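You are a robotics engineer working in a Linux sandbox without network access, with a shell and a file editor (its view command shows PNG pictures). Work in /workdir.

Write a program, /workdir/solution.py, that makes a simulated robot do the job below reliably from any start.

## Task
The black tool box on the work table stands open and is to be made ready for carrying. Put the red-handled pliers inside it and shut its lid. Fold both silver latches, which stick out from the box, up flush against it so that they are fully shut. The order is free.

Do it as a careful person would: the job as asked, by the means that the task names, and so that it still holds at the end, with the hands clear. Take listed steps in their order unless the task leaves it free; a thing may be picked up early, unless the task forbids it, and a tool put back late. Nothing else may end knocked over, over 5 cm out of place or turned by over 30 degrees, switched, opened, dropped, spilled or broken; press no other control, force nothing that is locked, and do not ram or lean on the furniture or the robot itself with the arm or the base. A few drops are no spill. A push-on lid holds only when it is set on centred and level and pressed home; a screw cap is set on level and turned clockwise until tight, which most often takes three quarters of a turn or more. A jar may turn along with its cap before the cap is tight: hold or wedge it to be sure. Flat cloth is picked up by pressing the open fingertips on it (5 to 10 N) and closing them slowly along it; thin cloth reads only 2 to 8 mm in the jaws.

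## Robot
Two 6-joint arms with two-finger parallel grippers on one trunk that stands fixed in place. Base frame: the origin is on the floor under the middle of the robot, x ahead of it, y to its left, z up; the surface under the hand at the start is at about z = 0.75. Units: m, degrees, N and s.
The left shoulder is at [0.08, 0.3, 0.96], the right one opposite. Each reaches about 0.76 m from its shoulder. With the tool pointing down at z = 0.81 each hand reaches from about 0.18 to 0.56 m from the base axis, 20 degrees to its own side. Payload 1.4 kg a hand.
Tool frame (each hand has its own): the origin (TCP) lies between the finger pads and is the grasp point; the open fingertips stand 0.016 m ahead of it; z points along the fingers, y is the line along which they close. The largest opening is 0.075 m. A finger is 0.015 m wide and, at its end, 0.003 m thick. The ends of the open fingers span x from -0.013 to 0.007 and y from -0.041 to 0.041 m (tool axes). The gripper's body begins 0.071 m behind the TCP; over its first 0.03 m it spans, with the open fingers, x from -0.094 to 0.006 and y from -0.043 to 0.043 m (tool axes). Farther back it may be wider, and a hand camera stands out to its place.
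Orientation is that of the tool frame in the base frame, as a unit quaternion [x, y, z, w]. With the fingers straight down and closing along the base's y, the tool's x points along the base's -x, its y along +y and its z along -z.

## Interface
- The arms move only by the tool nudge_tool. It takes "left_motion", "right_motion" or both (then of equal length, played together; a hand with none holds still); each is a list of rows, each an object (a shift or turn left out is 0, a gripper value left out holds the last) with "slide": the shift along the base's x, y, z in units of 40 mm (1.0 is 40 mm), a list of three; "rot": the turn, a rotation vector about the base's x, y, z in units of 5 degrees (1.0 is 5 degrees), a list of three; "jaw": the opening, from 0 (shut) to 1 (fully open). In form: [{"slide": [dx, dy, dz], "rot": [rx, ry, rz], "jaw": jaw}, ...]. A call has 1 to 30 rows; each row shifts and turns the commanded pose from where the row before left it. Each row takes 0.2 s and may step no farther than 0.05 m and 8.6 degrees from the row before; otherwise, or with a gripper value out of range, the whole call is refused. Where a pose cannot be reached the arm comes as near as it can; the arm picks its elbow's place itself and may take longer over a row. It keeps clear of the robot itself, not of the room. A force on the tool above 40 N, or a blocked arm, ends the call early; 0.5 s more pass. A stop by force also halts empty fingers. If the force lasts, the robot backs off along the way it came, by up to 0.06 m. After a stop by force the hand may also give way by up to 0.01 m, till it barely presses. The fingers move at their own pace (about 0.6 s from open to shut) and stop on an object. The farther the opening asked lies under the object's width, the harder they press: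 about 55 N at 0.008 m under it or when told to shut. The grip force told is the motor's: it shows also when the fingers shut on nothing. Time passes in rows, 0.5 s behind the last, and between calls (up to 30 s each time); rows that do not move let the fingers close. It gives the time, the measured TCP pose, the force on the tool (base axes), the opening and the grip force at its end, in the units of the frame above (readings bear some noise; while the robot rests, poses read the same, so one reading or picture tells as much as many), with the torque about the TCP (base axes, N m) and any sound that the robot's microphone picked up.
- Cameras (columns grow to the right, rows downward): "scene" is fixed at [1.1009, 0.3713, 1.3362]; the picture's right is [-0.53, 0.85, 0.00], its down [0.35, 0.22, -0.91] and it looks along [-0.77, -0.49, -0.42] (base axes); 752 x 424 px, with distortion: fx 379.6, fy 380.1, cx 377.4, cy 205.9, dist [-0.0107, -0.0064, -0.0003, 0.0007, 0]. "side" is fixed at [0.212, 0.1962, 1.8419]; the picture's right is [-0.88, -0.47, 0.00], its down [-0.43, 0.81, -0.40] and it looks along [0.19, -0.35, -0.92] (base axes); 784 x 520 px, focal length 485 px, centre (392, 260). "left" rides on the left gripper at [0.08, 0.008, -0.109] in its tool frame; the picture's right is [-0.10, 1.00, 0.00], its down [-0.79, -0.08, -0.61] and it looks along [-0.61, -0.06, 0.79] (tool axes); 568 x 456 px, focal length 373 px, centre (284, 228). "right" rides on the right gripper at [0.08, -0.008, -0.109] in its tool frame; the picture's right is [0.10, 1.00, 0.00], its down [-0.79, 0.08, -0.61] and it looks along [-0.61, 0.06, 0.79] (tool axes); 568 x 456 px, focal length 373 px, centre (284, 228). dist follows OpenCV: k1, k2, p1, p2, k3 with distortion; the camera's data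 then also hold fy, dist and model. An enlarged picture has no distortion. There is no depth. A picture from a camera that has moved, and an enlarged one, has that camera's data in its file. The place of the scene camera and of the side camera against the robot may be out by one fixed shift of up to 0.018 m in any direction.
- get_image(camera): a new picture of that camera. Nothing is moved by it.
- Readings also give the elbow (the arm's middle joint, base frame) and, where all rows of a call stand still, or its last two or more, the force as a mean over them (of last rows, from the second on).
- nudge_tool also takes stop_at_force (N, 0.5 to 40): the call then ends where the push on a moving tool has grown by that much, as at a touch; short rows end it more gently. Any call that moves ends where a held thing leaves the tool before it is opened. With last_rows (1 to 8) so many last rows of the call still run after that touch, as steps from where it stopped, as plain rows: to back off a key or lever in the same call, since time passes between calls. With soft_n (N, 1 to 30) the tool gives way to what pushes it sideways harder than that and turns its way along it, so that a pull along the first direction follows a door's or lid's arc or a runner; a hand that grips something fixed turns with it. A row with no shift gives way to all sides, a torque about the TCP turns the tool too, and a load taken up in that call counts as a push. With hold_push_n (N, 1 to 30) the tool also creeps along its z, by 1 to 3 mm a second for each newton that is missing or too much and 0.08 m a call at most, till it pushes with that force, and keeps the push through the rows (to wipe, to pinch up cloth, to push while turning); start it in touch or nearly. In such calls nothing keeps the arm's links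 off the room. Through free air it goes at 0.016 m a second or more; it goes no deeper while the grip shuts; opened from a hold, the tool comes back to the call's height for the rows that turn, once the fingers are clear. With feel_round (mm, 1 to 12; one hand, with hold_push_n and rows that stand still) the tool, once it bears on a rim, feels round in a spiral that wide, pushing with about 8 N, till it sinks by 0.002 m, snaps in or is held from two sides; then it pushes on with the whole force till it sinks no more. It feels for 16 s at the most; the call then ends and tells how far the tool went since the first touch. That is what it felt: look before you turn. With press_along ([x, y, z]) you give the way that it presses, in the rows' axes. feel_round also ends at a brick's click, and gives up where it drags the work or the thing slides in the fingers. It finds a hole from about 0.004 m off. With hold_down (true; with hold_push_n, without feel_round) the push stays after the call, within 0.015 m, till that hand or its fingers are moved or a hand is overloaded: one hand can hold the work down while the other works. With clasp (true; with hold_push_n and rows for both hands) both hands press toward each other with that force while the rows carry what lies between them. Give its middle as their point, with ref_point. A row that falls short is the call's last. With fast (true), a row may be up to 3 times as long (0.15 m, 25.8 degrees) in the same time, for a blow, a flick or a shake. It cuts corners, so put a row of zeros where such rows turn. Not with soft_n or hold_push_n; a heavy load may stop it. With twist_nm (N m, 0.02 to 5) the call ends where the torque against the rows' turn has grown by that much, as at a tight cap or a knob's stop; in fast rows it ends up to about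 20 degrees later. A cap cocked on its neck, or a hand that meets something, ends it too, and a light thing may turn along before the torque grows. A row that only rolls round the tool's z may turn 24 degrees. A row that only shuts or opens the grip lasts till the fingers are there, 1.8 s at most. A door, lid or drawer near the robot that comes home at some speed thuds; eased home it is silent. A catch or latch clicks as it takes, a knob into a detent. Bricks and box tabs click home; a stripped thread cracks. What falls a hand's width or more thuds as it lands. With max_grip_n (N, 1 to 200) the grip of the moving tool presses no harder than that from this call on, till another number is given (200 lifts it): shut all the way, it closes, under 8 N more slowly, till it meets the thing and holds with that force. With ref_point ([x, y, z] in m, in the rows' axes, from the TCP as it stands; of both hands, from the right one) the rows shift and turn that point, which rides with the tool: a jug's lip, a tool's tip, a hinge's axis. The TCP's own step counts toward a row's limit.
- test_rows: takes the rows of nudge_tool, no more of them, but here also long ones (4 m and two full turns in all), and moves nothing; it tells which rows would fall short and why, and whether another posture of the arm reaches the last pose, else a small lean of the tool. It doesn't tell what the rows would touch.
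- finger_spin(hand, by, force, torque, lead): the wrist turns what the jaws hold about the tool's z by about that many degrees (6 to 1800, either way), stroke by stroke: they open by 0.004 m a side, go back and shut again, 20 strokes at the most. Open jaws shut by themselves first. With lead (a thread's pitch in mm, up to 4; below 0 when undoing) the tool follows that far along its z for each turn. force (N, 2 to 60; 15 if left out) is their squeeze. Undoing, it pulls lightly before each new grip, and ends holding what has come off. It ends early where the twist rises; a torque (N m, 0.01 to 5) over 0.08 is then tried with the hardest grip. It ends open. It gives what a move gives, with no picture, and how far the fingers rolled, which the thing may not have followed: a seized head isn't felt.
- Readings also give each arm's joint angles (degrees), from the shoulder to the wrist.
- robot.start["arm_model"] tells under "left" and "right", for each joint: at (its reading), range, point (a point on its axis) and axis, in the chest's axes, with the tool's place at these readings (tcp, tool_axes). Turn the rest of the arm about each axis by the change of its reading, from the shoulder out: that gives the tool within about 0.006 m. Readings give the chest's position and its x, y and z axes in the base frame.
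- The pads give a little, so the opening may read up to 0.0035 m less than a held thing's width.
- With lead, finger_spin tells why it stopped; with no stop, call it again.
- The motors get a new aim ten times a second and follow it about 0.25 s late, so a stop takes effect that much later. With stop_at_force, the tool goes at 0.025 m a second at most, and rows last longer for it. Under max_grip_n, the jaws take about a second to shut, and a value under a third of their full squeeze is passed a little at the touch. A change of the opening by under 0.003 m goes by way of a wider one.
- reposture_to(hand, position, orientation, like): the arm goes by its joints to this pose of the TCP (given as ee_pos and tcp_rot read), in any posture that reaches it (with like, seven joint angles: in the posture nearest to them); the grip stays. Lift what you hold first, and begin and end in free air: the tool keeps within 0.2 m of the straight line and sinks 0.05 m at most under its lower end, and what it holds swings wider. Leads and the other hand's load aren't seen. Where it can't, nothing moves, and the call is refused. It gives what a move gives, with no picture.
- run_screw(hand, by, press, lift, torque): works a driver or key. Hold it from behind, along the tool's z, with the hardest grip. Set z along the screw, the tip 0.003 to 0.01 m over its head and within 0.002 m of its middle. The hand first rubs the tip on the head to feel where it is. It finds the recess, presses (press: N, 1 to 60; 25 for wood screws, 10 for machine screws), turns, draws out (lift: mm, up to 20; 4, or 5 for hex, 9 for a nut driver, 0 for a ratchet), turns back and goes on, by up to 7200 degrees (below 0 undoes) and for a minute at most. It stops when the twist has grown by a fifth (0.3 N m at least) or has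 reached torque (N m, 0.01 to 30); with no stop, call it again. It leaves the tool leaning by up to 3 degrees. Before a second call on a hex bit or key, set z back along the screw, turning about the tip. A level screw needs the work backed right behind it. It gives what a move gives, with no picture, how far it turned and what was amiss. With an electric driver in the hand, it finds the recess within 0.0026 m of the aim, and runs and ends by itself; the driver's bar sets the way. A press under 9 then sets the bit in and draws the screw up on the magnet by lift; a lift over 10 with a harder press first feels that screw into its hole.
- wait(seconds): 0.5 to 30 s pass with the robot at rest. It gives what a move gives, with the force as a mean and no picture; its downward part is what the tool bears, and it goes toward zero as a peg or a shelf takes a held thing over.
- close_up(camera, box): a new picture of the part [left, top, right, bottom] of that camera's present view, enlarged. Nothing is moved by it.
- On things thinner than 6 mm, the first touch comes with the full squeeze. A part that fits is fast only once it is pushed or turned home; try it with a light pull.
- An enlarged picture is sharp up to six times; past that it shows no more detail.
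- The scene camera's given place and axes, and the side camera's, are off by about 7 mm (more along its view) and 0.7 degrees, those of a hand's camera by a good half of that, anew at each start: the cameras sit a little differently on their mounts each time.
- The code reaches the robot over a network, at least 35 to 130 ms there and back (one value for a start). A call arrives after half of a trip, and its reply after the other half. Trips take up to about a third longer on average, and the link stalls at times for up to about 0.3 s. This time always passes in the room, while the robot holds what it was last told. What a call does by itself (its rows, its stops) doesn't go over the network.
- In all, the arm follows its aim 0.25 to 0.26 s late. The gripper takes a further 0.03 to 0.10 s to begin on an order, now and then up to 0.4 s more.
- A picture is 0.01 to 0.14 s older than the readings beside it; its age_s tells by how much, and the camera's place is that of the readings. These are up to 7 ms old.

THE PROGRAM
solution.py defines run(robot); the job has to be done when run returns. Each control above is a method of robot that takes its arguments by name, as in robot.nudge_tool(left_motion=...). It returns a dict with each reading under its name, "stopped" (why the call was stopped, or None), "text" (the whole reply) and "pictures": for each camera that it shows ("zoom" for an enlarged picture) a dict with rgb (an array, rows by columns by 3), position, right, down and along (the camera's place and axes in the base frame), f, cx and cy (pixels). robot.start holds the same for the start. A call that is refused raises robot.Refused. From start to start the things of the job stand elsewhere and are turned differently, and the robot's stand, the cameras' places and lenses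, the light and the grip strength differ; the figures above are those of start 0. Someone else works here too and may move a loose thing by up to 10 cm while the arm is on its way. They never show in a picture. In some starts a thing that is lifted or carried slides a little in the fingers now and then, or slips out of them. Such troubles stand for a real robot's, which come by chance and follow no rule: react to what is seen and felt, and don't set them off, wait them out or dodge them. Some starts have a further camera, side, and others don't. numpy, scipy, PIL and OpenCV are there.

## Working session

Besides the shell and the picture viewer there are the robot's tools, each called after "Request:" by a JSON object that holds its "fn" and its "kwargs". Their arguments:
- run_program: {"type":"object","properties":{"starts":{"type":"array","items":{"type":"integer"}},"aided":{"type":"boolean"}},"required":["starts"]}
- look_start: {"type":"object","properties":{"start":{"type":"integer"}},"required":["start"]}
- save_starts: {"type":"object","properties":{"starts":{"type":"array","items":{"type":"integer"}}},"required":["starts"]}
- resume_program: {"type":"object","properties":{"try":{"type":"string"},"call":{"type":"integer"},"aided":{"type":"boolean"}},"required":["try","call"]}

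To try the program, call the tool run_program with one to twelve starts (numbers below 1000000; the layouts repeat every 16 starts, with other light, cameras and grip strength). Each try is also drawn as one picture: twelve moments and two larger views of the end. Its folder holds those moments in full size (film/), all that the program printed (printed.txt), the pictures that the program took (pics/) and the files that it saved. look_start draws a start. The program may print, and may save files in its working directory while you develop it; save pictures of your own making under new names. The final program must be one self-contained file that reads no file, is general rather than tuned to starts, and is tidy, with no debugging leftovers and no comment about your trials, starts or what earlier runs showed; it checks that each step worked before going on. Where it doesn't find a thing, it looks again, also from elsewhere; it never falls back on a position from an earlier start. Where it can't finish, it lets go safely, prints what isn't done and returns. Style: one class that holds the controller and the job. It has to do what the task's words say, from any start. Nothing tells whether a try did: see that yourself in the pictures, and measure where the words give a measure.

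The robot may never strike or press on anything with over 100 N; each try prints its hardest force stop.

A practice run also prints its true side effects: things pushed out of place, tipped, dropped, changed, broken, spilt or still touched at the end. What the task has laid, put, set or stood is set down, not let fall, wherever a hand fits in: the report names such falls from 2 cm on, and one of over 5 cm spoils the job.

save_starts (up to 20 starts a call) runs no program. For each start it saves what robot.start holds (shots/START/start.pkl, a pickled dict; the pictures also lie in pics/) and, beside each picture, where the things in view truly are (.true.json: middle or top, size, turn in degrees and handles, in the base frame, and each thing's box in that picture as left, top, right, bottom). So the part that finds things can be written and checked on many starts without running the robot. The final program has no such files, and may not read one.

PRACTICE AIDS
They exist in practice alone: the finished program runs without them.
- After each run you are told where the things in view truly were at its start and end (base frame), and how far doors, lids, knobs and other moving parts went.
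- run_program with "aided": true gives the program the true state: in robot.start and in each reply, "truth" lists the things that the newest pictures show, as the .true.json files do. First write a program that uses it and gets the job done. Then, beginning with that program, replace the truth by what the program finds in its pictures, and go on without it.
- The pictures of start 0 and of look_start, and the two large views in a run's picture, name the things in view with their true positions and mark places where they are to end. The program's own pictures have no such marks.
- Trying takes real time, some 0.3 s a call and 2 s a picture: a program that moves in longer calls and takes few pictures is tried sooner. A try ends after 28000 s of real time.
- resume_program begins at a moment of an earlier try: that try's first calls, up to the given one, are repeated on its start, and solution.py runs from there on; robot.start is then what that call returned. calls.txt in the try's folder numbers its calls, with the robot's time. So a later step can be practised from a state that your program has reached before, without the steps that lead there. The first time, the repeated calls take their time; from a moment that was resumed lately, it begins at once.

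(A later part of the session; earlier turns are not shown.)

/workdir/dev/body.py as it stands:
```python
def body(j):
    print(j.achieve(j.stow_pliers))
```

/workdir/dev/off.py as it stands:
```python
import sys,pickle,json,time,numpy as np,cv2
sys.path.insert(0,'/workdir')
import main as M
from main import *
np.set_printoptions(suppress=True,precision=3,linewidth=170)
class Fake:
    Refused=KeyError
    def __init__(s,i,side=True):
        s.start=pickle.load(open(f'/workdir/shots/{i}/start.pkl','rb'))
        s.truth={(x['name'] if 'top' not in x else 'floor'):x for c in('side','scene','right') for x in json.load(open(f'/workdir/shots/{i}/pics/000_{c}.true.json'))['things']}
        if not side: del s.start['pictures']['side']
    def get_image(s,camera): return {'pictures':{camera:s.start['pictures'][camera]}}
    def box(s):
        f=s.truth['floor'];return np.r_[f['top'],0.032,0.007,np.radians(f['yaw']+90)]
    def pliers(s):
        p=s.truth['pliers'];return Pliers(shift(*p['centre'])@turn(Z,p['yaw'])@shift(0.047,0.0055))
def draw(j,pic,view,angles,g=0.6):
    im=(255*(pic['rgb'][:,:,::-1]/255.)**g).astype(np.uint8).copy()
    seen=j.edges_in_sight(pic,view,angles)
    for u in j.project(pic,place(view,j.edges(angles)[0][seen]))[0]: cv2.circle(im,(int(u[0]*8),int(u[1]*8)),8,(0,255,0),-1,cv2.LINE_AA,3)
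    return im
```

```bash
cd /workdir && sed -n 1195,1662p solution.py
```

```text
    # ------------------------------------------------------------------ putting the pliers in

    @staticmethod
    def hold(pitch, lean=0.0, jaw=OPEN):
        """The tool over a point of the pliers, facing their jaws, with its fingertips level with their underside."""
        lift = 0.01 * abs(np.sin(np.radians(pitch))) + jaw / 2 * abs(np.sin(np.radians(lean))) - PLIERS_MIDDLE
        return shift(z=lift) @ leaning(0, pitch, lean) @ FINGERTIP

    def plan_hold(self, side, jaw, places, half=0, ease=None):
        """The best way down to a place along the pliers, or along one half of them: (merit, side, path, jaw) or None.

        A hold to carry them by (with ease) is more upright than one to slide them by.
        """
        def build(along, pitch, lean, skew, flip, slant_x, slant_y):
            heights = np.array([0.13, 0.09, 0.05, 0.012, 0])
            paths = (self.pliers.pose @ turn(Z, -half * self.pliers.spread / 2) @ shift(along, half * HANDLE[1][Y])
                     @ turn(Z, 180 * (flip > 0) + skew)
                     @ shift(slant_x * heights * (heights > 0.02), slant_y * np.maximum(heights - 0.03, 0), heights)
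                     @ (leaning(0, pitch, lean) if self.aloft(self.pliers) else self.hold(pitch, lean, jaw)))
            cost = 0.012 * abs(pitch) + 0.05 * (abs(lean) + abs(skew)) + 0.5 * np.hypot(slant_x, slant_y) + abs(half)
            if ease:
                cost += 0.07 * abs(lean) + 40 * abs(along - PLIERS_BALANCE) - np.interp(pitch, PITCHES, ease)
            return paths, cost

        limits = np.array((PITCHES[-1], 8, 0, 1, 0.8, 0.6) if ease else (50, 25, 20, 1, 1, 1))
        plan = self.search(build, [places, *zip(-limits, limits)], (side,), jaw, ("table",))
        return plan and (*plan, jaw)

    def plan_grasp(self, sides):
        """The best way to take both handles: (merit, side, path, jaw) or None."""
        places = [along for along in np.arange(-0.075, -0.046, 0.002) if breadth(self.pliers, along - 0.01) < 0.062]
        if not places:
            return None
        for side in set(sides) - set(self.ease):
            loads = [Pliers(inv(shift(PLIERS_BALANCE) @ self.hold(pitch))) for pitch in PITCHES]
            self.ease[side] = [(self.plan_setting_down(side, load) or [-10])[0] for load in loads]
        return best_of(self.plan_hold(side, OPEN, (places[0], places[-1]), ease=self.ease[side]) for side in sides)

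    def plan_tugging(self, sides):
        """The best way to pinch the neck or the jaws, which shuts the pliers, or else one handle."""
        holds = [(min(OPEN, breadth(self.pliers, -0.026) + 0.022), (-0.026, -0.016), 0),
                 (min(OPEN, breadth(self.pliers, 0.026) + 0.022), (0.014, 0.026), 0),
                 (PINCH, (-0.115, -0.07), 1), (PINCH, (-0.115, -0.07), -1)]
        return best_of(self.plan_hold(side, *hold) for side in sides for hold in holds)

    def plan_lifting(self, side, load):
        """The best way up, after a draw sideways if something stands over the pliers: (merit, side, path) or None."""
        tool, outward, share = self.tool(side), turn(Z, np.degrees(self.joints(side)[0])), np.linspace(0, 1, 7)

        def build(x, y, slant_x, slant_y, rearing, swing):
            rise = 0.19 * share
            paths = about(tool, shift(x + slant_x * rise, y + slant_y * rise, 0.012 + rise) @ turn(Z, swing * share)
                          @ outward @ turn(Y, -rearing * share) @ inv(outward)) @ tool
            return paths, 15 * np.hypot(x, y) + 0.5 * np.hypot(slant_x, slant_y) + 0.006 * (abs(rearing) + abs(swing))

        bounds = ((-0.04, 0.1), (-0.05, 0.05), (-0.6, 0.6), (-0.6, 0.6), (-20, 50), (-45, 45))
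        return self.search(build, bounds, (side,), HELD, ("table",), load=load, least=-0.01)

    def plan_setting_down(self, side, load):
        """The best way down into the box for pliers that lie so in the hand: (merit, side, path) or None."""
        way = (self.box[:2, 3] - self.shoulder[side][:2]) @ self.box[:2, :2]
        outward = turn(Z, np.degrees(np.arctan2(way[Y], way[X])))
        heights = np.array([0.23, 0.18, 0.13, 0.09, 0.05, 0.012, 0])

        def build(x, y, roll, tilt, lean, slant_x, slant_y, rearing):
            end = outward @ leaning(0, tilt, lean) @ turn(Z, roll)
            hanging = place(end @ FINGERTIP, outline(load))[..., Z]
            tips = place(end, [(0, -HELD / 2, 0), (0, HELD / 2, 0)])[..., Z]
            lift = np.maximum(PLIERS_MIDDLE - hanging.min(-1), 0.002 - tips.min(-1))
            reared = outward @ turn(Y, -rearing * (heights / heights[0]) ** 2) @ inv(outward) @ end
            paths = self.box @ shift(x + slant_x * heights, y + slant_y * heights, lift + heights) @ reared @ FINGERTIP
            fall = lift + hanging.mean(-1) - PLIERS_MIDDLE
            cost = 25 * fall + 100 * np.maximum(fall - 0.014, 0) + 0.3 * np.hypot(slant_x, slant_y) + 0.005 * rearing
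            return paths, cost

        bounds = ((-0.06, 0.06), (-0.14, 0.14), (-115, 115), (-10, 50), (-30, 30), (-0.7, 0.7), (-0.9, 0.9), (0, 45))
        return self.search(build, bounds, (side,), HELD + 0.012, ("floor", "table"), load=load)

    def pick_up(self):
        """Grasps the pliers and lifts them; returns the hand, or None if they had to be shut or slid first."""
        sides = [side for side in SIDES if self.distance_to(side, self.pliers) < 0.6]
        plan = self.plan_grasp(sides) or self.plan_tugging(sides)
        if not plan:
            self.obstacles.clear()
            raise RuntimeError("no hand can get at the pliers")
        side, above = plan[1], plan[2][0]
        self.park(other(side))
        self.sight_box(side, above)
        self.pliers = self.inspect_pliers(side, self.pliers, above)
        if not self.pliers:
            raise RuntimeError("the pliers are no longer where they were")
        grasping = self.plan_grasp([side])
        plan = grasping or self.plan_tugging([side])
        if not plan:
            raise RuntimeError(f"the {side} hand cannot get at the pliers")
        width = self.seize(*plan[1:])
        if grasping and abs(width - HELD) > 0.012:
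            self.grip(side, OPEN)
            raise RuntimeError("the pliers were not caught by both handles")
        in_hand = inv(self.tool(side)) @ self.pliers.pose
        load = Pliers(shift(y=-in_hand[Y, 3]) @ in_hand)
        lifting = grasping and self.plan_lifting(side, load)
        if not lifting:
            self.tug(side)
            return None
        self.load[side], self.way_up = load, [shift(z=0.012) @ self.tool(side), *lifting[2]]
        self.move(side, self.way_up, pace=0.015)
        return side

    def seize(self, side, path, jaw):
        """Goes down the path and shuts the fingers on the pliers; returns their width.

        A look on the way centres the fingers. A look at the table, whose height is then felt,
        places them along the pliers, and tells whether it is the table that they have met.
        """
        self.travel(side, path[0], jaw)
        self.move(side, path[1], pace=0.02)
        if not self.sink(side, path[2]):
            self.note_obstacle(side)
        path = inv(self.pliers.pose) @ path
        seen = self.spot_pliers(self.take_picture(side), self.pliers)
        if likely(seen) or not self.aloft(self.pliers):
            self.follow_pliers(seen, lengthwise=False)
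        self.settle(side, self.pliers.pose @ path[2], most=0.012)
        if self.aloft(self.pliers):
            if self.sink(side, self.pliers.pose @ path[3]):
                self.move(side, self.pliers.pose @ path[4], pace=0.008)
                self.settle(side, self.pliers.pose @ path[4], within=0.003, most=0.015)
            return self.grip(side, 0.0)
        for _ in range(3):
            if self.sink(side, self.pliers.pose @ path[3]):
                self.touch_down(side, self.pliers.pose @ path[3], 0.045, give=0.007)
            felt = self.pliers.pose[Z, 3] - self.miss(side, self.pliers.pose @ path[4])[Z]
            raised = felt - self.table - PLIERS_MIDDLE
            picture = self.take_picture(side)
            touched, below = (self.spot_pliers(picture, self.pliers, height) for height in (raised, 0.0))
            held_up = raised > 0.01 and below.score > touched.score
            self.follow_pliers(below if held_up else touched)
            along, across, _ = (inv(self.pliers.pose) @ self.tool(side) - path[4])[:3, 3]
            if held_up and (abs(across) < 0.008 or raised > 0.028):
                self.note_obstacle(side)
            if abs(along) < 0.009 and abs(across) < 0.01 and not held_up:
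                return self.grip(side, 0.0)
            self.move(side, shift(z=0.025) @ self.tool(side), pace=0.01)
            self.settle(side, shift(z=0.015) @ self.pliers.pose @ path[3], within=0.001)
        raise RuntimeError("the fingers do not come down around the pliers")

    def follow_pliers(self, seen, lengthwise=True):
        """Takes up where a look from right over the pliers has shown them, if that is near where they were."""
        change = inv(self.pliers.pose) @ seen.pose
        if not likely(seen):
            raise RuntimeError("the pliers are no longer where they were")
        if (abs(change[:2, 3]) > (0.045, 0.022)).any() or change[X, X] < 0.96 or seen.spread > self.pliers.spread + 12:
            self.pliers = seen
            raise RuntimeError("the pliers have moved")
        change[X, 3] *= lengthwise
        self.pliers = self.pliers._replace(pose=self.pliers.pose @ change)

    def note_obstacle(self, side):
        """Marks the thing that holds the hand up, on the side that the torque points to, and gives up this go."""
        torque = self.reading[side + "_ft_torque"]
        along, across = np.array([-torque[Y], torque[X], 0]) @ self.pliers.pose[:3, :2]
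        if abs(across) > 0.5 * abs(along):
            heading, distance = 90 * np.sign(across), self.jaw[side] / 2 + 0.008
        else:
            heading, distance = 180 * (along < 0), 0.05
        x, y = (inv(self.pliers.pose) @ self.tool(side))[:2, 3]
        self.obstacles.append(self.pliers.pose @ shift(x, y, -PLIERS_MIDDLE) @ turn(Z, heading)
                              @ shift(distance + OBSTACLE[X], 0, OBSTACLE[Z]))
        raise RuntimeError("something lies too close beside the pliers")

    def room_to_grasp(self, poses):
        """For poses of the pliers: the clearance of the best straight lift, less where the joints run out."""
        pitch, flip = grid(PITCHES[1:-1], (0, 180))
        holds = shift(PLIERS_BALANCE, 0, (0, 0.06, 0.12)) @ turn(Z, flip) @ self.hold(pitch)
        gaps = []
        for side in SIDES:
            joints, room = self.inverse(side, poses[:, None, None] @ holds)
            gap = self.clearance(side, joints, OPEN, self.solids(), ("table",), Pliers(inv(holds[:, :1])), parked=True)
            gaps.append(np.minimum(gap, room / 250))
        return np.min(gaps, -1).max((0, 2))

    def tug(self, side):
        """Slides and turns the pinched pliers, by no more than is of use, to where there is room to grasp them.

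        They are not drawn out beyond the box's front, where the table may end.
        """
        tool, share = self.tool(side), np.linspace(0, 1, 7)
        x, y, angle = grid(*[np.linspace(-0.08, 0.08, 9)] * 2, np.linspace(-40, 40, 5))
        slides = about(tool, shift(x * share, y * share) @ turn(Z, angle * share))
        joints, room = self.inverse(side, slides @ tool)
        gaps = self.clearance(side, joints, PINCH, self.solids(), ("table",), moved(self.pliers, inv(tool)))
        squeeze = np.maximum(np.minimum(gaps[:, 0], 0.012) - gaps.min(1), 0) + np.maximum(3 - room[:, 1:].min(1), 0)
        effort = (0.25 * np.hypot(x, y) + 0.0002 * abs(angle))[:, 0]
        start = self.laid_flat(self.pliers)
        ends = slides[:, -1] @ start.pose
        before, after = (middle(Pliers(inv(self.box) @ poses))[..., X] for poses in (start.pose, ends))
        outward = np.maximum(min(before, -DEPTH - 0.02) - after, 0)
        gain = np.minimum(self.room_to_grasp(ends), 0.04 if self.obstacles else 0.022)
        for slide in slides[np.argmax(gain - effort - 5 * (squeeze + outward)), 1:]:
            self.move(side, shift(z=0.003) @ slide @ tool, pace=0.008)
            if norm(self.reading[side + "_force"][:Z]) > BUMP:
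                break
        self.pliers = moved(self.pliers, self.tool(side) @ inv(tool))
        self.release(side)
        self.back_off(side)

    def holds(self, side):
        """Whether the hand still has the pliers; if not, it is noted where they have left it."""
        if self.load[side] is not None and self.reading[side + "_grip_width"] < 0.008:
            self.pliers, self.load[side] = moved(self.load[side], self.tool(side)), None
        return self.load[side] is not None

    def set_down(self, side):
        """Carries the pliers over the box, lowers them till they rest on its floor and lets go."""
        self.find_box()
        plan = self.plan_setting_down(side, self.load[side])
        if not plan:
            raise RuntimeError("there is no way to set the pliers down in the box")
        path, box = plan[2], self.box
        self.travel(side, path[0], pace=0.025)
        if not self.observe(self.take_picture(side)):
            self.find_box()
        if not self.holds(side) or norm((self.box - box)[:3, 3]) > 0.025:
            raise RuntimeError("the pliers have slipped or the box has moved")
        path = self.box @ inv(box) @ path
        self.settle(side, path[0], within=0.004)
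        self.move(side, path[1:-1], pace=0.012)
        self.let_go(side, path[-2])
        self.move(side, path[-3::-1], pace=0.02)

    def let_go(self, side, pose):
        """Lowers the pliers from the pose till they bear on what is under them, and opens the fingers a little."""
        self.touch_down(side, pose, 0.075, give=0.018)
        self.pliers, self.load[side] = self.laid_flat(moved(self.load[side], self.tool(side))), None
        self.release(side)

    def stow_pliers(self):
        """One go at the pliers; True once they are seen to lie in the box."""
        side = next((side for side in SIDES if self.holds(side)), None)
        if side is None:
            self.find_pliers()
            if self.in_box(self.pliers):
                return True
            side = self.pick_up()
        if side:
            self.set_down(side)
        return False

    # ------------------------------------------------------------------ shutting the lid

    def lid_stages(self, angles):
        """The angles of all parts while the lid goes through these."""
        return np.where(np.arange(4) == LID, np.array(angles)[:, None], self.angles)

    def plan_lowering(self, angle, sides):
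        """The best way to take the lid's edge between the open fingers and lower it: (merit, side, path) or None."""
        spots = np.array([(-0.055, LENGTH, -90), (-0.075, LENGTH, -90)]
                         + [(-DEPTH, y, 0) for y in (0.165, 0.055, -0.055, -0.165)]
                         + [(-0.075, -LENGTH, 90), (-0.055, -LENGTH, 90)])
        share, half = np.r_[0, np.linspace(0, 1, 11), 1, 1], (LID_TOP - HINGE[Z]) / 2
        overlap = np.interp(angle * (1 - share), (0, 20, WIDE_OPEN[LID]), (0.028, 0.04, 0.045))
        before, after = np.r_[overlap[0] + 0.033, np.zeros(13)], np.r_[np.zeros(12), 0.04, 0.075]

        def build(spot, first_skew, last_skew, first_dip, last_dip, flip):
            x, y, facing = np.moveaxis(spots[spot.astype(int)], -1, 0)
            skew, dip = first_skew + share * (last_skew - first_skew), first_dip + share * (last_dip - first_dip)
            slope = np.radians(dip)
            deep = overlap + OPEN / 2 * abs(np.sin(slope))
            under = -half * np.cos(slope)
            over = np.maximum(np.tan(slope), 0) * (deep + half * np.sin(slope)) - under
            centre = np.where(share < 0.85, (under + over) / 2, under + OPEN / 2)
            angles = angle + share * (np.degrees(0.009 / (HINGE[X] - x)) - angle)
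            paths = (self.box @ self.part_pose(LID, angles) @ shift(x, y, HINGE[Z] + half) @ turn(Z, facing + skew)
                     @ shift(-after) @ turn(Y, 90 + dip) @ shift(-centre, 0, deep - before)
                     @ turn(Z, 90 * np.sign(flip)) @ FINGERTIP)
            cost = 0.006 * (abs(first_skew) + abs(last_skew)) + 0.015 * (abs(first_dip) + last_dip) + 5 * (x + DEPTH)
            return paths, cost

        bounds = ((0, len(spots) - 0.01), (-35, 35), (-35, 35), (-25, 15), (0, 20), (-1, 1))
        touch = [()] + [("lid", "lid side")] * 9 + [("lid", "lid side", "body")] * 4
        return self.search(build, bounds, sides, touch=touch, angles=self.lid_stages(angle + share * (3 - angle)))

    def plan_drawing(self, angle):
        """The best way to pinch a side wall of the lid and draw it to the other hand: (merit, side, path) or None."""
        share = np.r_[0, np.linspace(0, 1, 6), 1]
        angles = angle + share * (HANDOVER - angle)

        def build(end, x, first_dip, last_dip, flip):
            paths = (self.box @ self.part_pose(LID, angles) @ shift(x, np.sign(end) * (LENGTH - WALL / 2), HINGE[Z])
                     @ turn(Y, first_dip + share * (last_dip - first_dip))
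                     @ shift(z=np.r_[-0.025, np.full(6, 0.026), -0.04]) @ turn(Z, 180 * (flip > 0)) @ FINGERTIP)
            return paths, 0.01 * abs(first_dip) + 0.015 * abs(last_dip - first_dip) + 8 * (x + DEPTH)

        bounds = ((-1, 1), (-0.075, -0.01), (-30, 30), (-30, 40), (-1, 1))
        sides = [side for side in SIDES if self.plan_lowering(HANDOVER, [other(side)])]
        return self.search(build, bounds, sides, PINCH, ("lid side",), self.lid_stages(angles))

    def aim_at_box(self, side, path):
        """Looks at the box from near the path's start and moves the path by what that has shown."""
        box = self.box
        self.park(other(side))
        self.sight_box(side, path[0])
        change = inv(box) @ self.box
        if norm(change[:3, 3]) > 0.025 or change[X, X] < 0.997:
            raise RuntimeError("the box is not where it was")
        return self.box @ inv(box) @ path

    def shut_lid(self):
        """One go at the lid; True once it is seen to be shut."""
        angle = self.angles[LID]
        if angle < 2.5:
            return True
        lowering = self.plan_lowering(angle, self.free_hands)
        awkward = not (lowering and lowering[0] > 1.5 or self.drawn) and angle > HANDOVER + 15
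        drawing = self.plan_drawing(angle) if awkward else None
        if not (lowering or drawing):
            self.check_part(self.free_hands[0], LID)
            if abs(self.angles[LID] - angle) < 3:
                raise RuntimeError("no hand can get at the lid")
            return False
        _, side, path = drawing or lowering
        path = self.aim_at_box(side, path)
        if abs(self.angles[LID] - angle) < 3:
            self.travel(side, path[0], PINCH if drawing else OPEN)
            self.settle(side, path[0])
            self.move(side, path[1], pace=0.012)
            (self.draw_lid if drawing else self.lower_lid)(side, path)
        return False

    def draw_lid(self, side, path):
        """Pinches the lid's wall, lightly so that it can pivot between the pads, draws it over and keeps holding it."""
        if self.grip(side, 0.0, force=12) < WALL / 2:
            raise RuntimeError("the lid's wall was not caught")
        self.move(side, path[2:-1], pace=0.008)
        self.drawn[side], self.angles[LID] = path, HANDOVER
        self.box_may_have_slid(0.004)
        self.find_box(lid_moved=True)

    def leave_lid(self, side, put_back=False):
        """Lets go of the drawn lid: where it is, or after putting it back where it stood open."""
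        path = self.drawn.pop(side)
        if put_back and self.reading[side + "_grip_width"] > WALL / 2:
            path = path[::-1]
            self.move(side, path[2:-1], pace=0.008)
            self.angles[LID] = WIDE_OPEN[LID]
        self.grip(side, PINCH)
        self.move(side, path[-1], pace=0.012)
        self.back_off(side)
        self.park(side)

    def lower_lid(self, side, path):
        """Lowers the lid, whose edge is between the open fingers, and slides them out from under it."""
        if self.drawn:
            self.leave_lid(other(side))
        self.trim[side] = np.zeros(3)
        self.move(side, path[2:8], pace=0.012)
        self.move(side, path[8:-2], pace=0.006)
        self.angles[LID] = 0.0
        self.move(side, path[-2:], pace=0.004)
        self.box_may_have_slid(0.004)
        self.find_box(lid_moved=True)
        self.check_part(side, LID)

    def check_part(self, side, part):
        """Measures how far the lid or a latch stands open, with that hand's camera and the fixed ones."""
        self.back_off(side)
        pictures = [self.sight_box(side)] + [self.take_picture(camera) for camera in self.fixed_cameras]
        self.angles[part] = self.measure_lid(pictures) if part == LID else self.scan_angles(part, pictures)

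    # ------------------------------------------------------------------ folding the latches

    def plan_folding(self, part):
        """The best hand and way for the shut fingers to get under a latch and wipe it up."""
        x, z = np.transpose(LATCH_TRACK)
        track = self.box @ shift(x, LATCH_PIVOTS[part - LEFT_LATCH][Y], z)

        def build(heading, tilt, roll):
            cost = 0.012 * abs(heading) + 0.025 * abs(tilt - 72) + 0.012 * abs(abs(roll) - 90)
            return track @ leaning(heading, tilt) @ turn(Z, roll) @ FINGERTIP, cost

        plan = self.search(build, ((-60, 60), (48, 85), (-125, 125)), jaw=0.0, touch=(PART_NAMES[part],))
        if not plan:
            raise RuntimeError(f"no hand can get at the {PART_NAMES[part]}")
        return plan[1:]

    def fold_latch(self, part):
        """One go at a latch, pushed on till it clicks; True once it is seen to be shut."""
        side, path = self.plan_folding(part)
        path = self.aim_at_box(side, path)
        self.travel(side, path[0], 0.0)
        self.move(side, path[1], pace=0.02)
        self.settle(side, path[1])
        pushes = [shift(*(depth * self.box[:3, X])) @ path[-3] for depth in np.linspace(0.004, 0.032, 8)]
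        for leg in (path[2:-2], *pushes):
            self.move(side, leg, pace=0.008)
            clicked = "click" in self.reading["text"]
            if clicked:
                break
        self.angles[part] = 0.0
        self.move(side, path[-1], pace=0.015)
        self.box_may_have_slid(0.003)
        self.check_part(side, part)
        if self.angles[part] < (20 if clicked else 6):
            self.angles[part] = 0.0
        return self.angles[part] == 0

    # ------------------------------------------------------------------ the job

    def get_ready(self):
        for side in SIDES:
            if self.tool(side)[Z, 3] < TABLE + 0.18:
                self.move(side, shift(-0.06, 0, 0.09) @ self.tool(side))
            self.park(side)
        self.find_box()
        return True

    def draw_back(self, put_down=False):
        """Takes the hands clear. Held pliers stay in the hand, or else are put down where they came from."""
        for side in [*self.free_hands, *self.drawn]:
            try:
                if side in self.drawn:
                    self.leave_lid(side, put_back=True)
                if not self.holds(side) and self.jaw[side] == 0:
                    self.release(side)
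                self.back_off(side)
                if self.holds(side) and put_down:
                    self.travel(side, self.way_up[-1], pace=0.025)
                    self.move(side, self.way_up[::-1], pace=0.015)
                    self.let_go(side, self.way_up[0])
                    self.back_off(side)
                if not self.holds(side):
                    self.park(side)
            except RuntimeError as trouble:
                print(f"While drawing back: {trouble}.")

    def achieve(self, step, *arguments):
        """Repeats a step till it has worked; after a mishap the hands draw clear and the box is looked at anew."""
        mishap = False
        for _ in range(14):
            try:
                if mishap and self.box_found:
                    self.draw_back()
                    self.box_may_have_slid(0.005)
                    self.find_box(lid_moved=True)
                mishap = False
                if step(*arguments):
                    return True
            except RuntimeError as trouble:
                print(f"Trying again: {trouble}.")
                mishap = True
        return False

    def run(self):
        stowed = self.achieve(self.get_ready) and self.achieve(self.stow_pliers)
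        shut = stowed and self.achieve(self.shut_lid)
        done = {"the pliers are not in the box": stowed, "the lid is not shut": shut}
        for part in (RIGHT_LATCH, LEFT_LATCH):
            done[f"the {PART_NAMES[part]} is not shut"] = shut and self.achieve(self.fold_latch, part)
        self.draw_back(put_down=True)
        if all(done.values()):
            print("Done: the pliers are in the box, and its lid and both latches are shut.")
        else:
            print("Not done: " + "; ".join(lack for lack, met in done.items() if not met) + ".")


def run(robot):
    ToolBoxPacker(robot).run()
```

```bash
cd /workdir && ls; ls -d tries/* 2>/dev/null | tail -20; cat dev/t60.py; cat dev/rp.py; cat dev/log.py; cat mk.sh
```

```text
dev
dump.py
gm.py
main.py
mk.sh
mont.py
pics
runs
shots
solution.py
start0
v
import sys,json,glob,time,pickle
from rp import *
np.set_printoptions(suppress=True,precision=3,linewidth=170)
RUN='/workdir/runs/047_start880011'
def raw(n,name=None):
    f=glob.glob(f'{RUN}/pics/{n:03d}_{name or "*"}.png')[0]
    p=json.load(open(f[:-3]+'json'));p['rgb']=cv2.imread(f)[:,:,::-1].copy();p['name']=f[:-4].split('_')[-1]
    return p
st=pickle.load(open('/workdir/shots/11/start.pkl','rb'))
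print(st['pictures'].keys())
for c in ('left','right'): st['pictures'][c]=raw(0,c)
j=ToolBoxPacker(R(st))
def pic(n):
    p=raw(n);p['given']=j.given_pose(p)
    if p['name'] in SIDES: p['joints']=j.inverse(p['name'],shift(*j.shoulder_error(p['name']))@p['given']@inv(j.lens_mounts[p['name']]))[0]
    p['light']=cv2.GaussianBlur(np.log(p['rgb'].astype(np.float32).mean(2)+12),(0,0),0.7)
    return p
print(j.lens_mounts)
j.robot_balls=lambda:(np.array([[0,0,5.]]),np.array([0.01]))
j.observe(pic(6),True)
ims=[]
for n in (7,12,16,19,43,44,48,58,59,62,63,64,67,69,73):
    p=pic(n);ok=j.observe(p);print(n,p['name'],ok and (round(ok['fitted'].sum()/ok['expected'].sum(),2),ok['expected'].round(),ok['angles'].round(1)),j.state[0,:3],np.degrees(j.state[0,3:]),np.degrees(j.joint_errors('right')),j.shoulder_error('right'))
    if n in (12,73):
        im=(255*(p['rgb'][:,:,::-1]/255.)**.7).astype(np.uint8)
        view=inv(j.camera_pose(p))@j.box
        seen=j.edges_in_sight(p,view,j.angles)
        for u in j.project(p,place(view,j.edges(j.angles)[0][seen]))[0]: cv2.circle(im,(int(u[0]+.5),int(u[1]+.5)),1,(0,255,0),-1)
        ims.append(cv2.resize(im,(760,610)))
cv2.imwrite('/workdir/v/a.jpg',np.hstack(ims))
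j.reading=dict(st);j.reading['right_ee_pos']=[0.5771,-0.23,1.0597];j.reading['right_tcp_rot']=[-0.152, 0.655, 0.298, 0.677]
lid=j.box@j.part_pose(LID,105.)
T=inv(lid)@j.tool('right');print(T)
print('tips',place(T,[(-0.003,-0.0375,0.016),(-0.003,0.0375,0.016)]),'lid z',RIM,LID_TOP)
print('sd',np.sqrt(np.diag(j.covariance)).reshape(-1,6))
import sys,pickle,time,numpy as np,cv2
sys.path.insert(0,'/workdir')
from main import *
from off import draw
class R:
    Refused=KeyError
    def __init__(s,start): s.start=start
def shots(run):
    import glob
    return pickle.load(open(glob.glob(f'/workdir/runs/{int(str(run).split(":")[0]):03d}_start'+(str(run).split(":")+['*'])[1])[0]+'/shots.pkl','rb'))
def restore(data,k):
    cam,p,png,keep,truth=pickle.loads(data[1][k]);j=ToolBoxPacker(R(data[0]))
    C=j.covariance
    for a,v in keep.items(): setattr(j,a,v)
    if len(j.state)==7:
        j.state=np.vstack([j.state,np.zeros(6)]);C=np.eye(48)*1e-8;C[:42,:42]=j.covariance;j.covariance=C
    j.pliers=j.pliers and Pliers(*j.pliers);j.load={k:v and Pliers(*v) for k,v in j.load.items()}
    p['rgb']=cv2.imdecode(png,1)
    p['light']=cv2.GaussianBlur(np.log(p['rgb'].astype(np.float32).mean(2)+12),(0,0),0.7)
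    return j,p,truth
def montage(ims,cols,out):
    H=max(i.shape[0] for i in ims);W=max(i.shape[1] for i in ims);o=[]
    for i in ims:
        c=np.zeros((H,W,3),np.uint8);c[:i.shape[0],:i.shape[1]]=i;o.append(c)
    while len(o)%cols:o.append(o[0]*0)
    cv2.imwrite(out,np.vstack([np.hstack(o[k:k+cols]) for k in range(0,len(o),cols)]),[cv2.IMWRITE_JPEG_QUALITY,88])
if __name__=='__main__':
    d=shots(sys.argv[1]);ims=[]
    for k in map(int,sys.argv[3:]):
        j,p,t=restore(d,k)
        im=draw(j,p,inv(j.camera_pose(p))@j.box,j.angles) if j.box_found else p['rgb'][:,:,::-1].copy()
        if 'b' in sys.argv[2]:
            P=np.array([(0.17,y,z) for y in np.arange(-.44,.44,.01) for z in(0.8,0.87)])
            u,ok=j.project(p,place(inv(j.camera_pose(p)),P))
            for a in u[ok]: cv2.circle(im,(int(a[0]),int(a[1])),1,(255,0,255),-1)
        cv2.putText(im,f"#{k} {p['name']}",(4,16),0,0.5,(0,255,255),1);ims.append(im)
    montage(ims,int(sys.argv[2][0]),'/workdir/v/a.jpg')


# ---- development logging
import pickle, time, traceback
NO_SIDE = @NOSIDE@
_log = open('log.txt', 'w')
def L(*a): print(*a, file=_log, flush=True)
np.set_printoptions(suppress=True, precision=3, linewidth=200)
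class Dev(ToolBoxPacker):
    shots = []; depth = 0; truth = {}
    def note(self, r):
        for x in r.get('truth', []): self.truth[x['name'] if 'top' not in x else 'floor'] = x
    def tr(self):
        t = self.truth
        if not all(k in t for k in ('tool box', 'tool box lid', 'left catch', 'right catch')): return ''
        return f"lid {t['tool box lid']['now']} L {t['left catch']['now']} R {t['right catch']['now']} box {t['tool box']['centre']} pl {t.get('pliers',{}).get('centre')} {t.get('pliers',{}).get('yaw')} tilt {t.get('pliers',{}).get('tilt')}"
    def play(self, side, rows, **o):
        aim = self.aim[side]
        try: super().play(side, rows, **o)
        finally:
            r = self.reading; self.note(r); d = to_vector(inv(shift(*aim[:3, 3])) @ self.read_pose(side) @ inv(inv(shift(*aim[:3, 3])) @ aim))
            tip = (inv(self.box) @ self.tool(side) @ inv(FINGERTIP))[:3, 3]
            extra = [l for l in r['text'].split('\n') if 'heard' in l or 'reach' in l]
            L('  ' * self.depth + f"{side[0]} t{r['time_s']} n{len(rows)} tip {tip} err {np.round(d[:3]*1000)} {np.round(np.degrees(d[3:]),1)} trim {np.round(self.trim[side]*1000)} F {r[side+'_force']} T {r[side+'_ft_torque']} w {r[side+'_grip_width']}", r['stopped'] or '', extra or '', '|', self.tr())
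    def take_picture(self, camera):
        p = super().take_picture(camera)
        keep = {k: getattr(self, k) for k in ('state', 'covariance', 'angles', 'box_found', 'pliers', 'load', 'jaw', 'last_look', 'obstacles')}
        keep['pliers'] = self.pliers and tuple(self.pliers); keep['load'] = {k: v and tuple(v) for k, v in self.load.items()}
        keep['reading'] = {k: v for k, v in self.reading.items() if k != 'pictures'}
        self.shots.append(pickle.dumps((camera, {k: v for k, v in p.items() if k not in ('rgb', 'light')}, cv2.imencode('.png', p['rgb'])[1], keep, self.truth)))
        L('  ' * self.depth + f'picture #{len(self.shots)-1} {camera}')
        return p
    def fuse(self, picture, fit, limit=np.inf):
        ok = super().fuse(picture, fit, limit)
        if not ok: L('  ' * self.depth + 'SURPRISE ' + picture['name'])
        return ok
    def observe(self, picture, anywhere=False, lids=()):
        f = super().observe(picture, anywhere, lids)
        L('  ' * self.depth + f"observe {picture['name']} {anywhere}", f and f"q {f['fitted'].sum()/f['expected'].sum():.2f} n {f['expected'].round()} ang {f['angles'].round(1)}", 'box', self.state[0, :3], np.degrees(self.state[0, 3:]).round(1), (np.degrees(self.joint_errors(picture['name'])).round(1).tolist(), (self.shoulder_error(picture['name']) * 1000).round().tolist()) if picture['name'] in SIDES else '')
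        return f
    def spot_pliers(self, picture, near=None, raised=0.0):
        m = super().spot_pliers(picture, near, raised)
        L('  ' * self.depth + f"spot {picture['name']} score {m.score:.2f} shown {m.shown:.2f} at {middle(m)} {np.degrees(np.arctan2(m.pose[1,0],m.pose[0,0])):.1f} spread {m.spread:.0f} raised {raised:.3f}")
        return m
    def fit_pliers(self, looks, centre):
        m = super().fit_pliers(looks, centre)
        L('  ' * self.depth + f"fit3d score {m.score:.2f} at {place(m.pose, [(-0.047, 0, 0)])[0]} x {m.pose[:3, X]} z {m.pose[:3, Z]} spread {m.spread:.0f} eyes {[c[:3, 3].round(2).tolist() for _, c in looks]} truth {self.truth.get('pliers')}")
        return m
    def measure_lid(self, pictures):
        m = super().measure_lid(pictures)
        L('  ' * self.depth + f"lidangle {m}")
        return m
    def scan_angles(self, part, pictures):
        m = super().scan_angles(part, pictures)
        L('  ' * self.depth + f"angle {PART_NAMES[part]} {m}")
        return m
    def search(self, *a, **k):
        p = super().search(*a, **k)
        L('  ' * self.depth + 'search', p and (round(float(p[0]), 2), p[1], np.degrees(self.inverse(p[1], p[2][[0, -1]])[0]).round().tolist()))
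        return p
def _wrap(name):
    inner = getattr(ToolBoxPacker, name)
    def outer(self, *a, **k):
        L('  ' * self.depth + name, [x for x in a if isinstance(x, (str, int))]); self.depth += 1
        try: return inner(self, *a, **k)
        except RuntimeError as e: L('  ' * self.depth + '!!', e); raise
        finally: self.depth -= 1
    setattr(Dev, name, outer)
for _n in 'restate_aim sink note_obstacle travel back_off settle touch_down find_box sight_box find_pliers triangulate_pliers inspect_pliers pick_up seize tug plan_lifting aim_at_box set_down let_go stow_pliers shut_lid draw_lid leave_lid lower_lid fold_latch check_part draw_back'.split():
    if hasattr(ToolBoxPacker, _n): _wrap(_n)
def run(robot):
    if NO_SIDE: robot.start['pictures'].pop('side', None)
    j = Dev(robot); j.note(robot.start)
    try: j.run()
    except Exception: L(traceback.format_exc()); print(traceback.format_exc()[-600:])
    pickle.dump(({k: v for k, v in robot.start.items()}, j.shots), open('shots.pkl', 'wb'))
    print('t', j.reading['time_s'], 'cpu', round(time.process_time()))
#!/bin/bash
# mk.sh [True|False|expr]  -> dev solution
cd /workdir; (cat main.py; sed "s/@NOSIDE@/${1:-False}/" dev/log.py) > solution.py; python -m pyflakes main.py 2>/dev/null; python -c "import ast;ast.parse(open('solution.py').read())"
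```

```bash
cd /workdir && ls runs/047_start880011 runs/047_start880011/pics | head -150; cat runs/047_start880011/printed.txt; cut -c1-220 runs/047_start880011/calls.txt | sed -n 45,90p
```

```text
runs/047_start880011:
calls.txt
film
film.png
pics
printed.txt
solution.py

runs/047_start880011/pics:
000_left.json
000_left.png
000_right.json
000_right.png
000_scene.json
000_scene.png
000_side.json
000_side.png
006_side.json
006_side.png
007_scene.json
007_scene.png
008_side.json
008_side.png
012_right.json
012_right.png
016_left.json
016_left.png
019_left.json
019_left.png
027_left.json
027_left.png
039_left.json
039_left.png
043_side.json
043_side.png
044_scene.json
044_scene.png
048_left.json
048_left.png
058_side.json
058_side.png
059_scene.json
059_scene.png
062_left.json
062_left.png
063_side.json
063_side.png
064_scene.json
064_scene.png
067_left.json
067_left.png
069_left.json
069_left.png
073_right.json
073_right.png
081_side.json
081_side.png
082_scene.json
082_scene.png
087_right.json
087_right.png
088_side.json
088_side.png
089_scene.json
089_scene.png
091_right.json
091_right.png
092_side.json
092_side.png
093_scene.json
093_scene.png
095_right.json
095_right.png
109_right.json
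109_right.png
110_side.json
110_side.png
111_scene.json
111_scene.png
115_left.json
115_left.png
126_left.json
126_left.png
127_side.json
127_side.png
128_scene.json
128_scene.png
Trying again: left hand: stopped in row 17 (left hand): the held thing left the tool; the commanded pose is now the measured one.
Done: the pliers are in the box, and its lid and both latches are shut.
45 125.8 s reposture_to
46 125.9 s get_image
47 126.0 s get_image
48 138.5 s nudge_tool
49 138.5 s get_image
50 140.1 s get_image
51 142.2 s get_image
52 150.5 s nudge_tool
53 150.6 s get_image
54 156.3 s nudge_tool
55 156.3 s get_image
56 172.3 s nudge_tool
57 176.8 s nudge_tool
58 176.8 s get_image
59 180.7 s nudge_tool
60 182.6 s nudge_tool
61 186.8 s nudge_tool
62 191.9 s nudge_tool
63 196.5 s nudge_tool
64 196.6 s get_image
65 196.6 s get_image
66 206.8 s nudge_tool
67 213.9 s nudge_tool
68 214.7 s nudge_tool
69 214.7 s get_image
70 216.0 s get_image
71 216.1 s get_image
72 225.3 s nudge_tool
73 225.4 s get_image
74 226.8 s get_image
75 226.9 s get_image
76 238.0 s nudge_tool
77 238.0 s get_image
78 240.5 s nudge_tool
79 242.2 s nudge_tool
80 243.0 s nudge_tool
81 243.8 s nudge_tool
82 244.5 s nudge_tool
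83 245.2 s nudge_tool
84 249.4 s nudge_tool
85 250.2 s nudge_tool
86 250.9 s nudge_tool
87 252.5 s nudge_tool
88 259.3 s nudge_tool
89 259.4 s get_image
90 260.8 s get_image
```

```bash
cd /workdir && cat dev/mp.py; cat dev/ed.py; cat dev/inbox.py
```

```text
import sys,glob,os,cv2,numpy as np
d=sys.argv[1]; t=[]
for n in sys.argv[2:]:
    f=glob.glob(f'/workdir/runs/{d}/pics/{int(n):03d}_*.png')[0]
    im=cv2.imread(f); im=(255*(im/255.)**0.8).astype(np.uint8); im=cv2.resize(im,(510,400))
    cv2.putText(im,os.path.basename(f),(4,16),0,0.55,(0,255,255),2); t.append(im)
while len(t)%3: t.append(0*t[0])
cv2.imwrite('/workdir/v/a.jpg',np.vstack([np.hstack(t[i:i+3]) for i in range(0,len(t),3)]))
import re
def method(s,name,new):
    """replace method `name` (with decorators) by text new"""
    m=re.search(r'(    @\w+\n)*    def '+name+r'\(.*?(?=\n    @|\n    def |\n    # ---|\n\ndef )',s,re.S)
    assert m,name
    return s[:m.start()]+(new.strip('\n')+'\n' if new else '')+s[m.end()+(0 if new else 1):]
def rep(s,a,b):
    assert s.count(a)==1,(s.count(a),a)
    return s.replace(a,b)
def load(): return open('/workdir/main.py').read()
def save(s): open('/workdir/main.py','w').write(s)
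import sys,glob,os,cv2,numpy as np
tiles=[]
for d in sorted(glob.glob(f'/workdir/runs/{sys.argv[1]}_start*')):
    fs=sorted(glob.glob(d+'/pics/*.png'))
    st=int(d.split('start')[1])
    scenes=[i for i,f in enumerate(fs) if f.endswith('scene.png')]
    k=scenes[-5 if st%16 in (6,12) else -4]
    hands=[f for f in fs[:k] if f.endswith(('left.png','right.png'))]
    f=hands[-2]
    im=cv2.imread(f); im=(255*(im/255.)**0.7).astype(np.uint8); im=cv2.resize(im,(380,305))
    cv2.putText(im,f'{st} {os.path.basename(f)}',(4,16),0,0.55,(0,255,255),2); tiles.append(im)
while len(tiles)%4: tiles.append(0*tiles[0])
cv2.imwrite('/workdir/v/inbox.jpg',np.vstack([np.hstack(tiles[i:i+4]) for i in range(0,len(tiles),4)]))
```

```bash
cd /workdir && ls -t dev | head -40; grep -l "resume\|Resum" dev/* 2>/dev/null | head; ls runs | tail -40; python dev/mp.py 047_start880011 12 73 81 82 87 91
```

```text
t60.py
main_v37.py
e37.py
main_v36.py
prop.py
t57.py
e36.py
main_v35.py
t56.py
t55.py
e35.py
main_v34.py
f2.py
f1.py
t54.py
t53.py
b50.py
mkres2.py
log.py
t52.py
e34.py
t51.py
t50.py
e33.py
mp.py
inbox.py
main_v32.py
t46.py
e32.py
t45.py
t44.py
t43.py
main_v31.py
t40.py
e31.py
body.py
e30.py
t42.py
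e29.py
t41.py
dev/mkres2.py
041_start321
041_start322
041_start324
041_start326
041_start327
042_start324
042_start325
042_start328
042_start329
042_start331
042_start335
043_start324
043_start331
044_start2000
044_start2001
044_start2002
044_start2003
044_start2004
044_start2005
044_start2006
044_start2007
044_start2008
044_start2009
044_start2010
044_start2011
045_start2002
046_start2002
047_start2012
047_start2013
047_start2014
047_start2015
047_start40002
047_start40009
047_start612340
047_start612344
047_start880006
047_start880011
047_start933333
047_start933344
048_start880011
```

View /workdir/v/a.jpg

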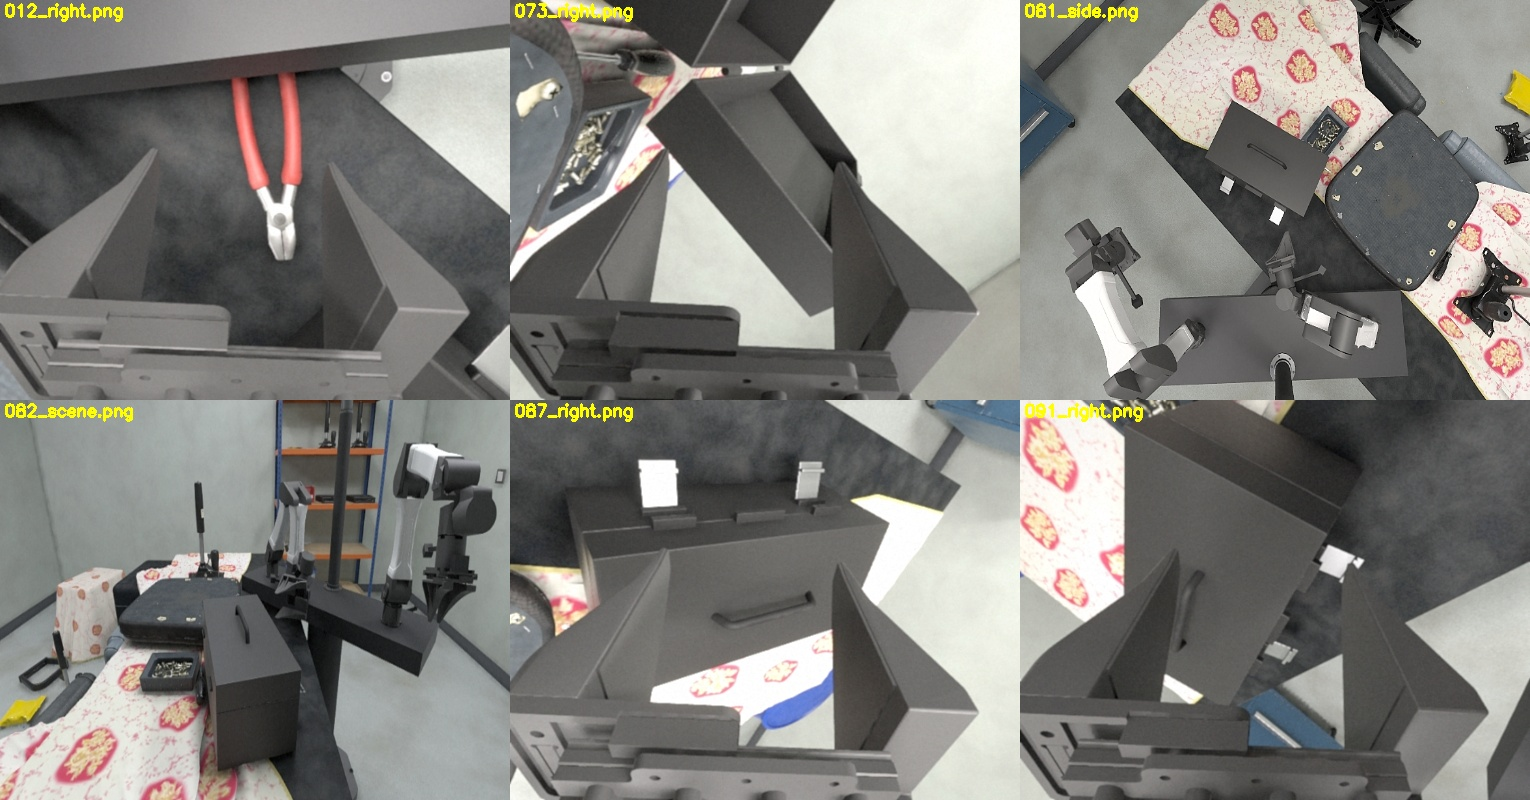

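```bash
cd /workdir/dev && cat mkres2.py; ls ../runs/048_start880011; cat ../runs/048_start880011/printed.txt; cat ../runs/048_start880011/solution.py | head -40; export OMP_NUM_THREADS=1; time python t60.py | tail -32
```

```text
# python mkres2.py START body.py [noside] -> dev solution that takes the saved start and runs body(j) from a resumed moment
import sys,pickle,base64,zlib,numpy as np
start=pickle.load(open(f'/workdir/shots/{sys.argv[1]}/start.pkl','rb'))
start['pictures']={k:{**v,'rgb':np.zeros_like(v['rgb'])} for k,v in start['pictures'].items() if not(k=='side' and len(sys.argv)>3)}
blob=base64.b64encode(zlib.compress(pickle.dumps(start))).decode()
s=open('/workdir/main.py').read()+open('/workdir/dev/log.py').read().replace('@NOSIDE@','False')+'\n'+open(sys.argv[2]).read()+f'''
import base64,zlib
class Shim:
    def __init__(s,r,start): s.r=r;s.start=start
    def __getattr__(s,n): return getattr(s.r,n)
def run(robot):
    start=pickle.loads(zlib.decompress(base64.b64decode({blob!r})))
    j=Dev(Shim(robot,start))
    j.reading=robot.start if 'left_ee_pos' in robot.start else j.reading
    j.aim={{s:j.read_pose(s) for s in SIDES}}
    try: body(j)
    except Exception: L(traceback.format_exc()); print(traceback.format_exc()[-600:])
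    pickle.dump((start, j.shots), open('shots.pkl', 'wb'))
'''
open('/workdir/solution.py','w').write(s)
calls.txt
film
film.png
printed.txt
solution.py
['time_s: 182.6', 'right_ee_pos: [0.5771, -0.23, 1.0597]', 'right_tcp_rot: [-0.152, 0.655, 0.298, 0.677]', 'right_force: [-9.4, -15.0, 0.6]', 'right_ft_torque: [0.15, -0.01, 0.53]', 'right_grip_width: 0.0745', 'right_gripper_force: 0.0', 'right_joint angles: [-5.7, 17.8, 0.0, 117.9, -53.1, 47.6, 15.7]', 'right_elbow: [0.1601, -0.31, 1.2109]', "right joints allow a turn about the tool's z of: [100.0, -130.0]"]
def run(robot):
    s = robot.start
    print([l for l in s["text"].split("\n") if l.startswith(("right", "time", "stop", "heard"))])
       [ 0.995,  0.077,  0.058, -0.008],
       [ 0.001, -0.613,  0.79 , -0.11 ],
       [ 0.   ,  0.   ,  0.   ,  1.   ]])}
7 scene (np.float64(0.75), array([1501., 1284.,   65.,   47.]), array([  0. , 105. ,  98.4,  97.7])) [0.544 0.069 0.769] [  1.906   0.28  -44.473] [-0. -0. -0. -0. -0. -0.] [-0.  0. -0.]
12 right None [0.544 0.069 0.769] [  1.906   0.28  -44.473] [-0. -0. -0. -0. -0. -0.] [-0.  0. -0.]
16 left (np.float64(0.65), array([1718., 1852.,  132.,  151.]), array([  0. , 105. ,  98.2,  97.6])) [0.551 0.071 0.765] [  1.954   0.148 -44.467] [0. 0. 0. 0. 0. 0.] [ 0. -0.  0.]
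19 left None [0.551 0.071 0.765] [  1.954   0.148 -44.467] [0. 0. 0. 0. 0. 0.] [ 0. -0.  0.]
43 side (np.float64(0.94), array([1420., 1662.,   59.,   60.]), array([  0. , 105. ,  96. ,  97.2])) [0.551 0.071 0.765] [  1.94    0.103 -44.471] [0. 0. 0. 0. 0. 0.] [ 0. -0.  0.]
44 scene (np.float64(0.74), array([1502., 1285.,   65.,   47.]), array([  0. , 105. ,  98.8,  98.5])) [0.551 0.071 0.765] [  1.974   0.122 -44.483] [0. 0. 0. 0. 0. 0.] [ 0. -0.  0.]
48 left None [0.551 0.071 0.765] [  1.974   0.122 -44.483] [0. 0. 0. 0. 0. 0.] [ 0. -0.  0.]
58 side (np.float64(0.94), array([1418., 1659.,   59.,   60.]), array([  0. , 105. ,  98. ,  99.1])) [0.551 0.071 0.765] [  1.965   0.135 -44.486] [ 0.  0. -0. -0. -0. -0.] [-0.  0. -0.]
59 scene (np.float64(0.75), array([1502., 1285.,   65.,   47.]), array([  0. , 105. ,  98.5,  97.4])) [0.551 0.071 0.765] [  1.981   0.133 -44.481] [0. 0. 0. 0. 0. 0.] [ 0. -0.  0.]
62 left None [0.551 0.071 0.765] [  1.981   0.133 -44.481] [0. 0. 0. 0. 0. 0.] [ 0. -0.  0.]
63 side (np.float64(0.87), array([1417., 1660.,   59.,   60.]), array([  0. , 105. ,  99.5,  99.7])) [0.551 0.071 0.765] [  1.966   0.133 -44.489] [-0. -0. -0. -0. -0. -0.] [-0.  0. -0.]
64 scene (np.float64(0.76), array([1500., 1284.,   65.,   47.]), array([  0. , 105. ,  97.7,  97.3])) [0.551 0.071 0.765] [  1.959   0.132 -44.495] [-0. -0. -0. -0. -0. -0.] [-0.  0. -0.]
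67 left None [0.551 0.071 0.765] [  1.959   0.132 -44.495] [-0. -0. -0. -0. -0. -0.] [-0.  0. -0.]
69 left (np.float64(0.66), array([1630., 1797.,    0.,  128.]), array([  0., 105., 100., 100.])) [0.552 0.072 0.764] [  1.991   0.11  -44.52 ] [-0. -0. -0. -0. -0. -0.] [-0.  0. -0.]
73 right (np.float64(0.61), array([ 566., 1543.,    0.,    0.]), array([  0., 105., 100., 100.])) [0.558 0.076 0.762] [  2.386   0.21  -44.39 ] [ 0.52   0.591  0.837  0.227 -0.321  0.97 ] [ 0.001 -0.006  0.009]
[[ 0.997  0.046 -0.068 -0.101]
 [ 0.061  0.129  0.99  -0.195]
 [ 0.055 -0.991  0.126  0.185]
 [ 0.     0.     0.     1.   ]]
tips [[-0.107 -0.184  0.224]
 [-0.103 -0.174  0.15 ]] lid z 0.1185 0.1745
sd [[0.005 0.005 0.004 0.005 0.006 0.006]
 [0.017 0.019 0.023 0.028 0.011 0.019]
 [0.017 0.019 0.025 0.03  0.016 0.021]
 [0.002 0.002 0.003 0.006 0.006 0.006]
 [0.002 0.002 0.003 0.007 0.007 0.007]
 [0.006 0.006 0.004 0.005 0.006 0.006]
 [0.006 0.006 0.004 0.006 0.006 0.006]
 [0.006 0.006 0.008 0.007 0.006 0.008]]
real	0m31.439s
user	0m29.301s
sys	0m1.777s
```

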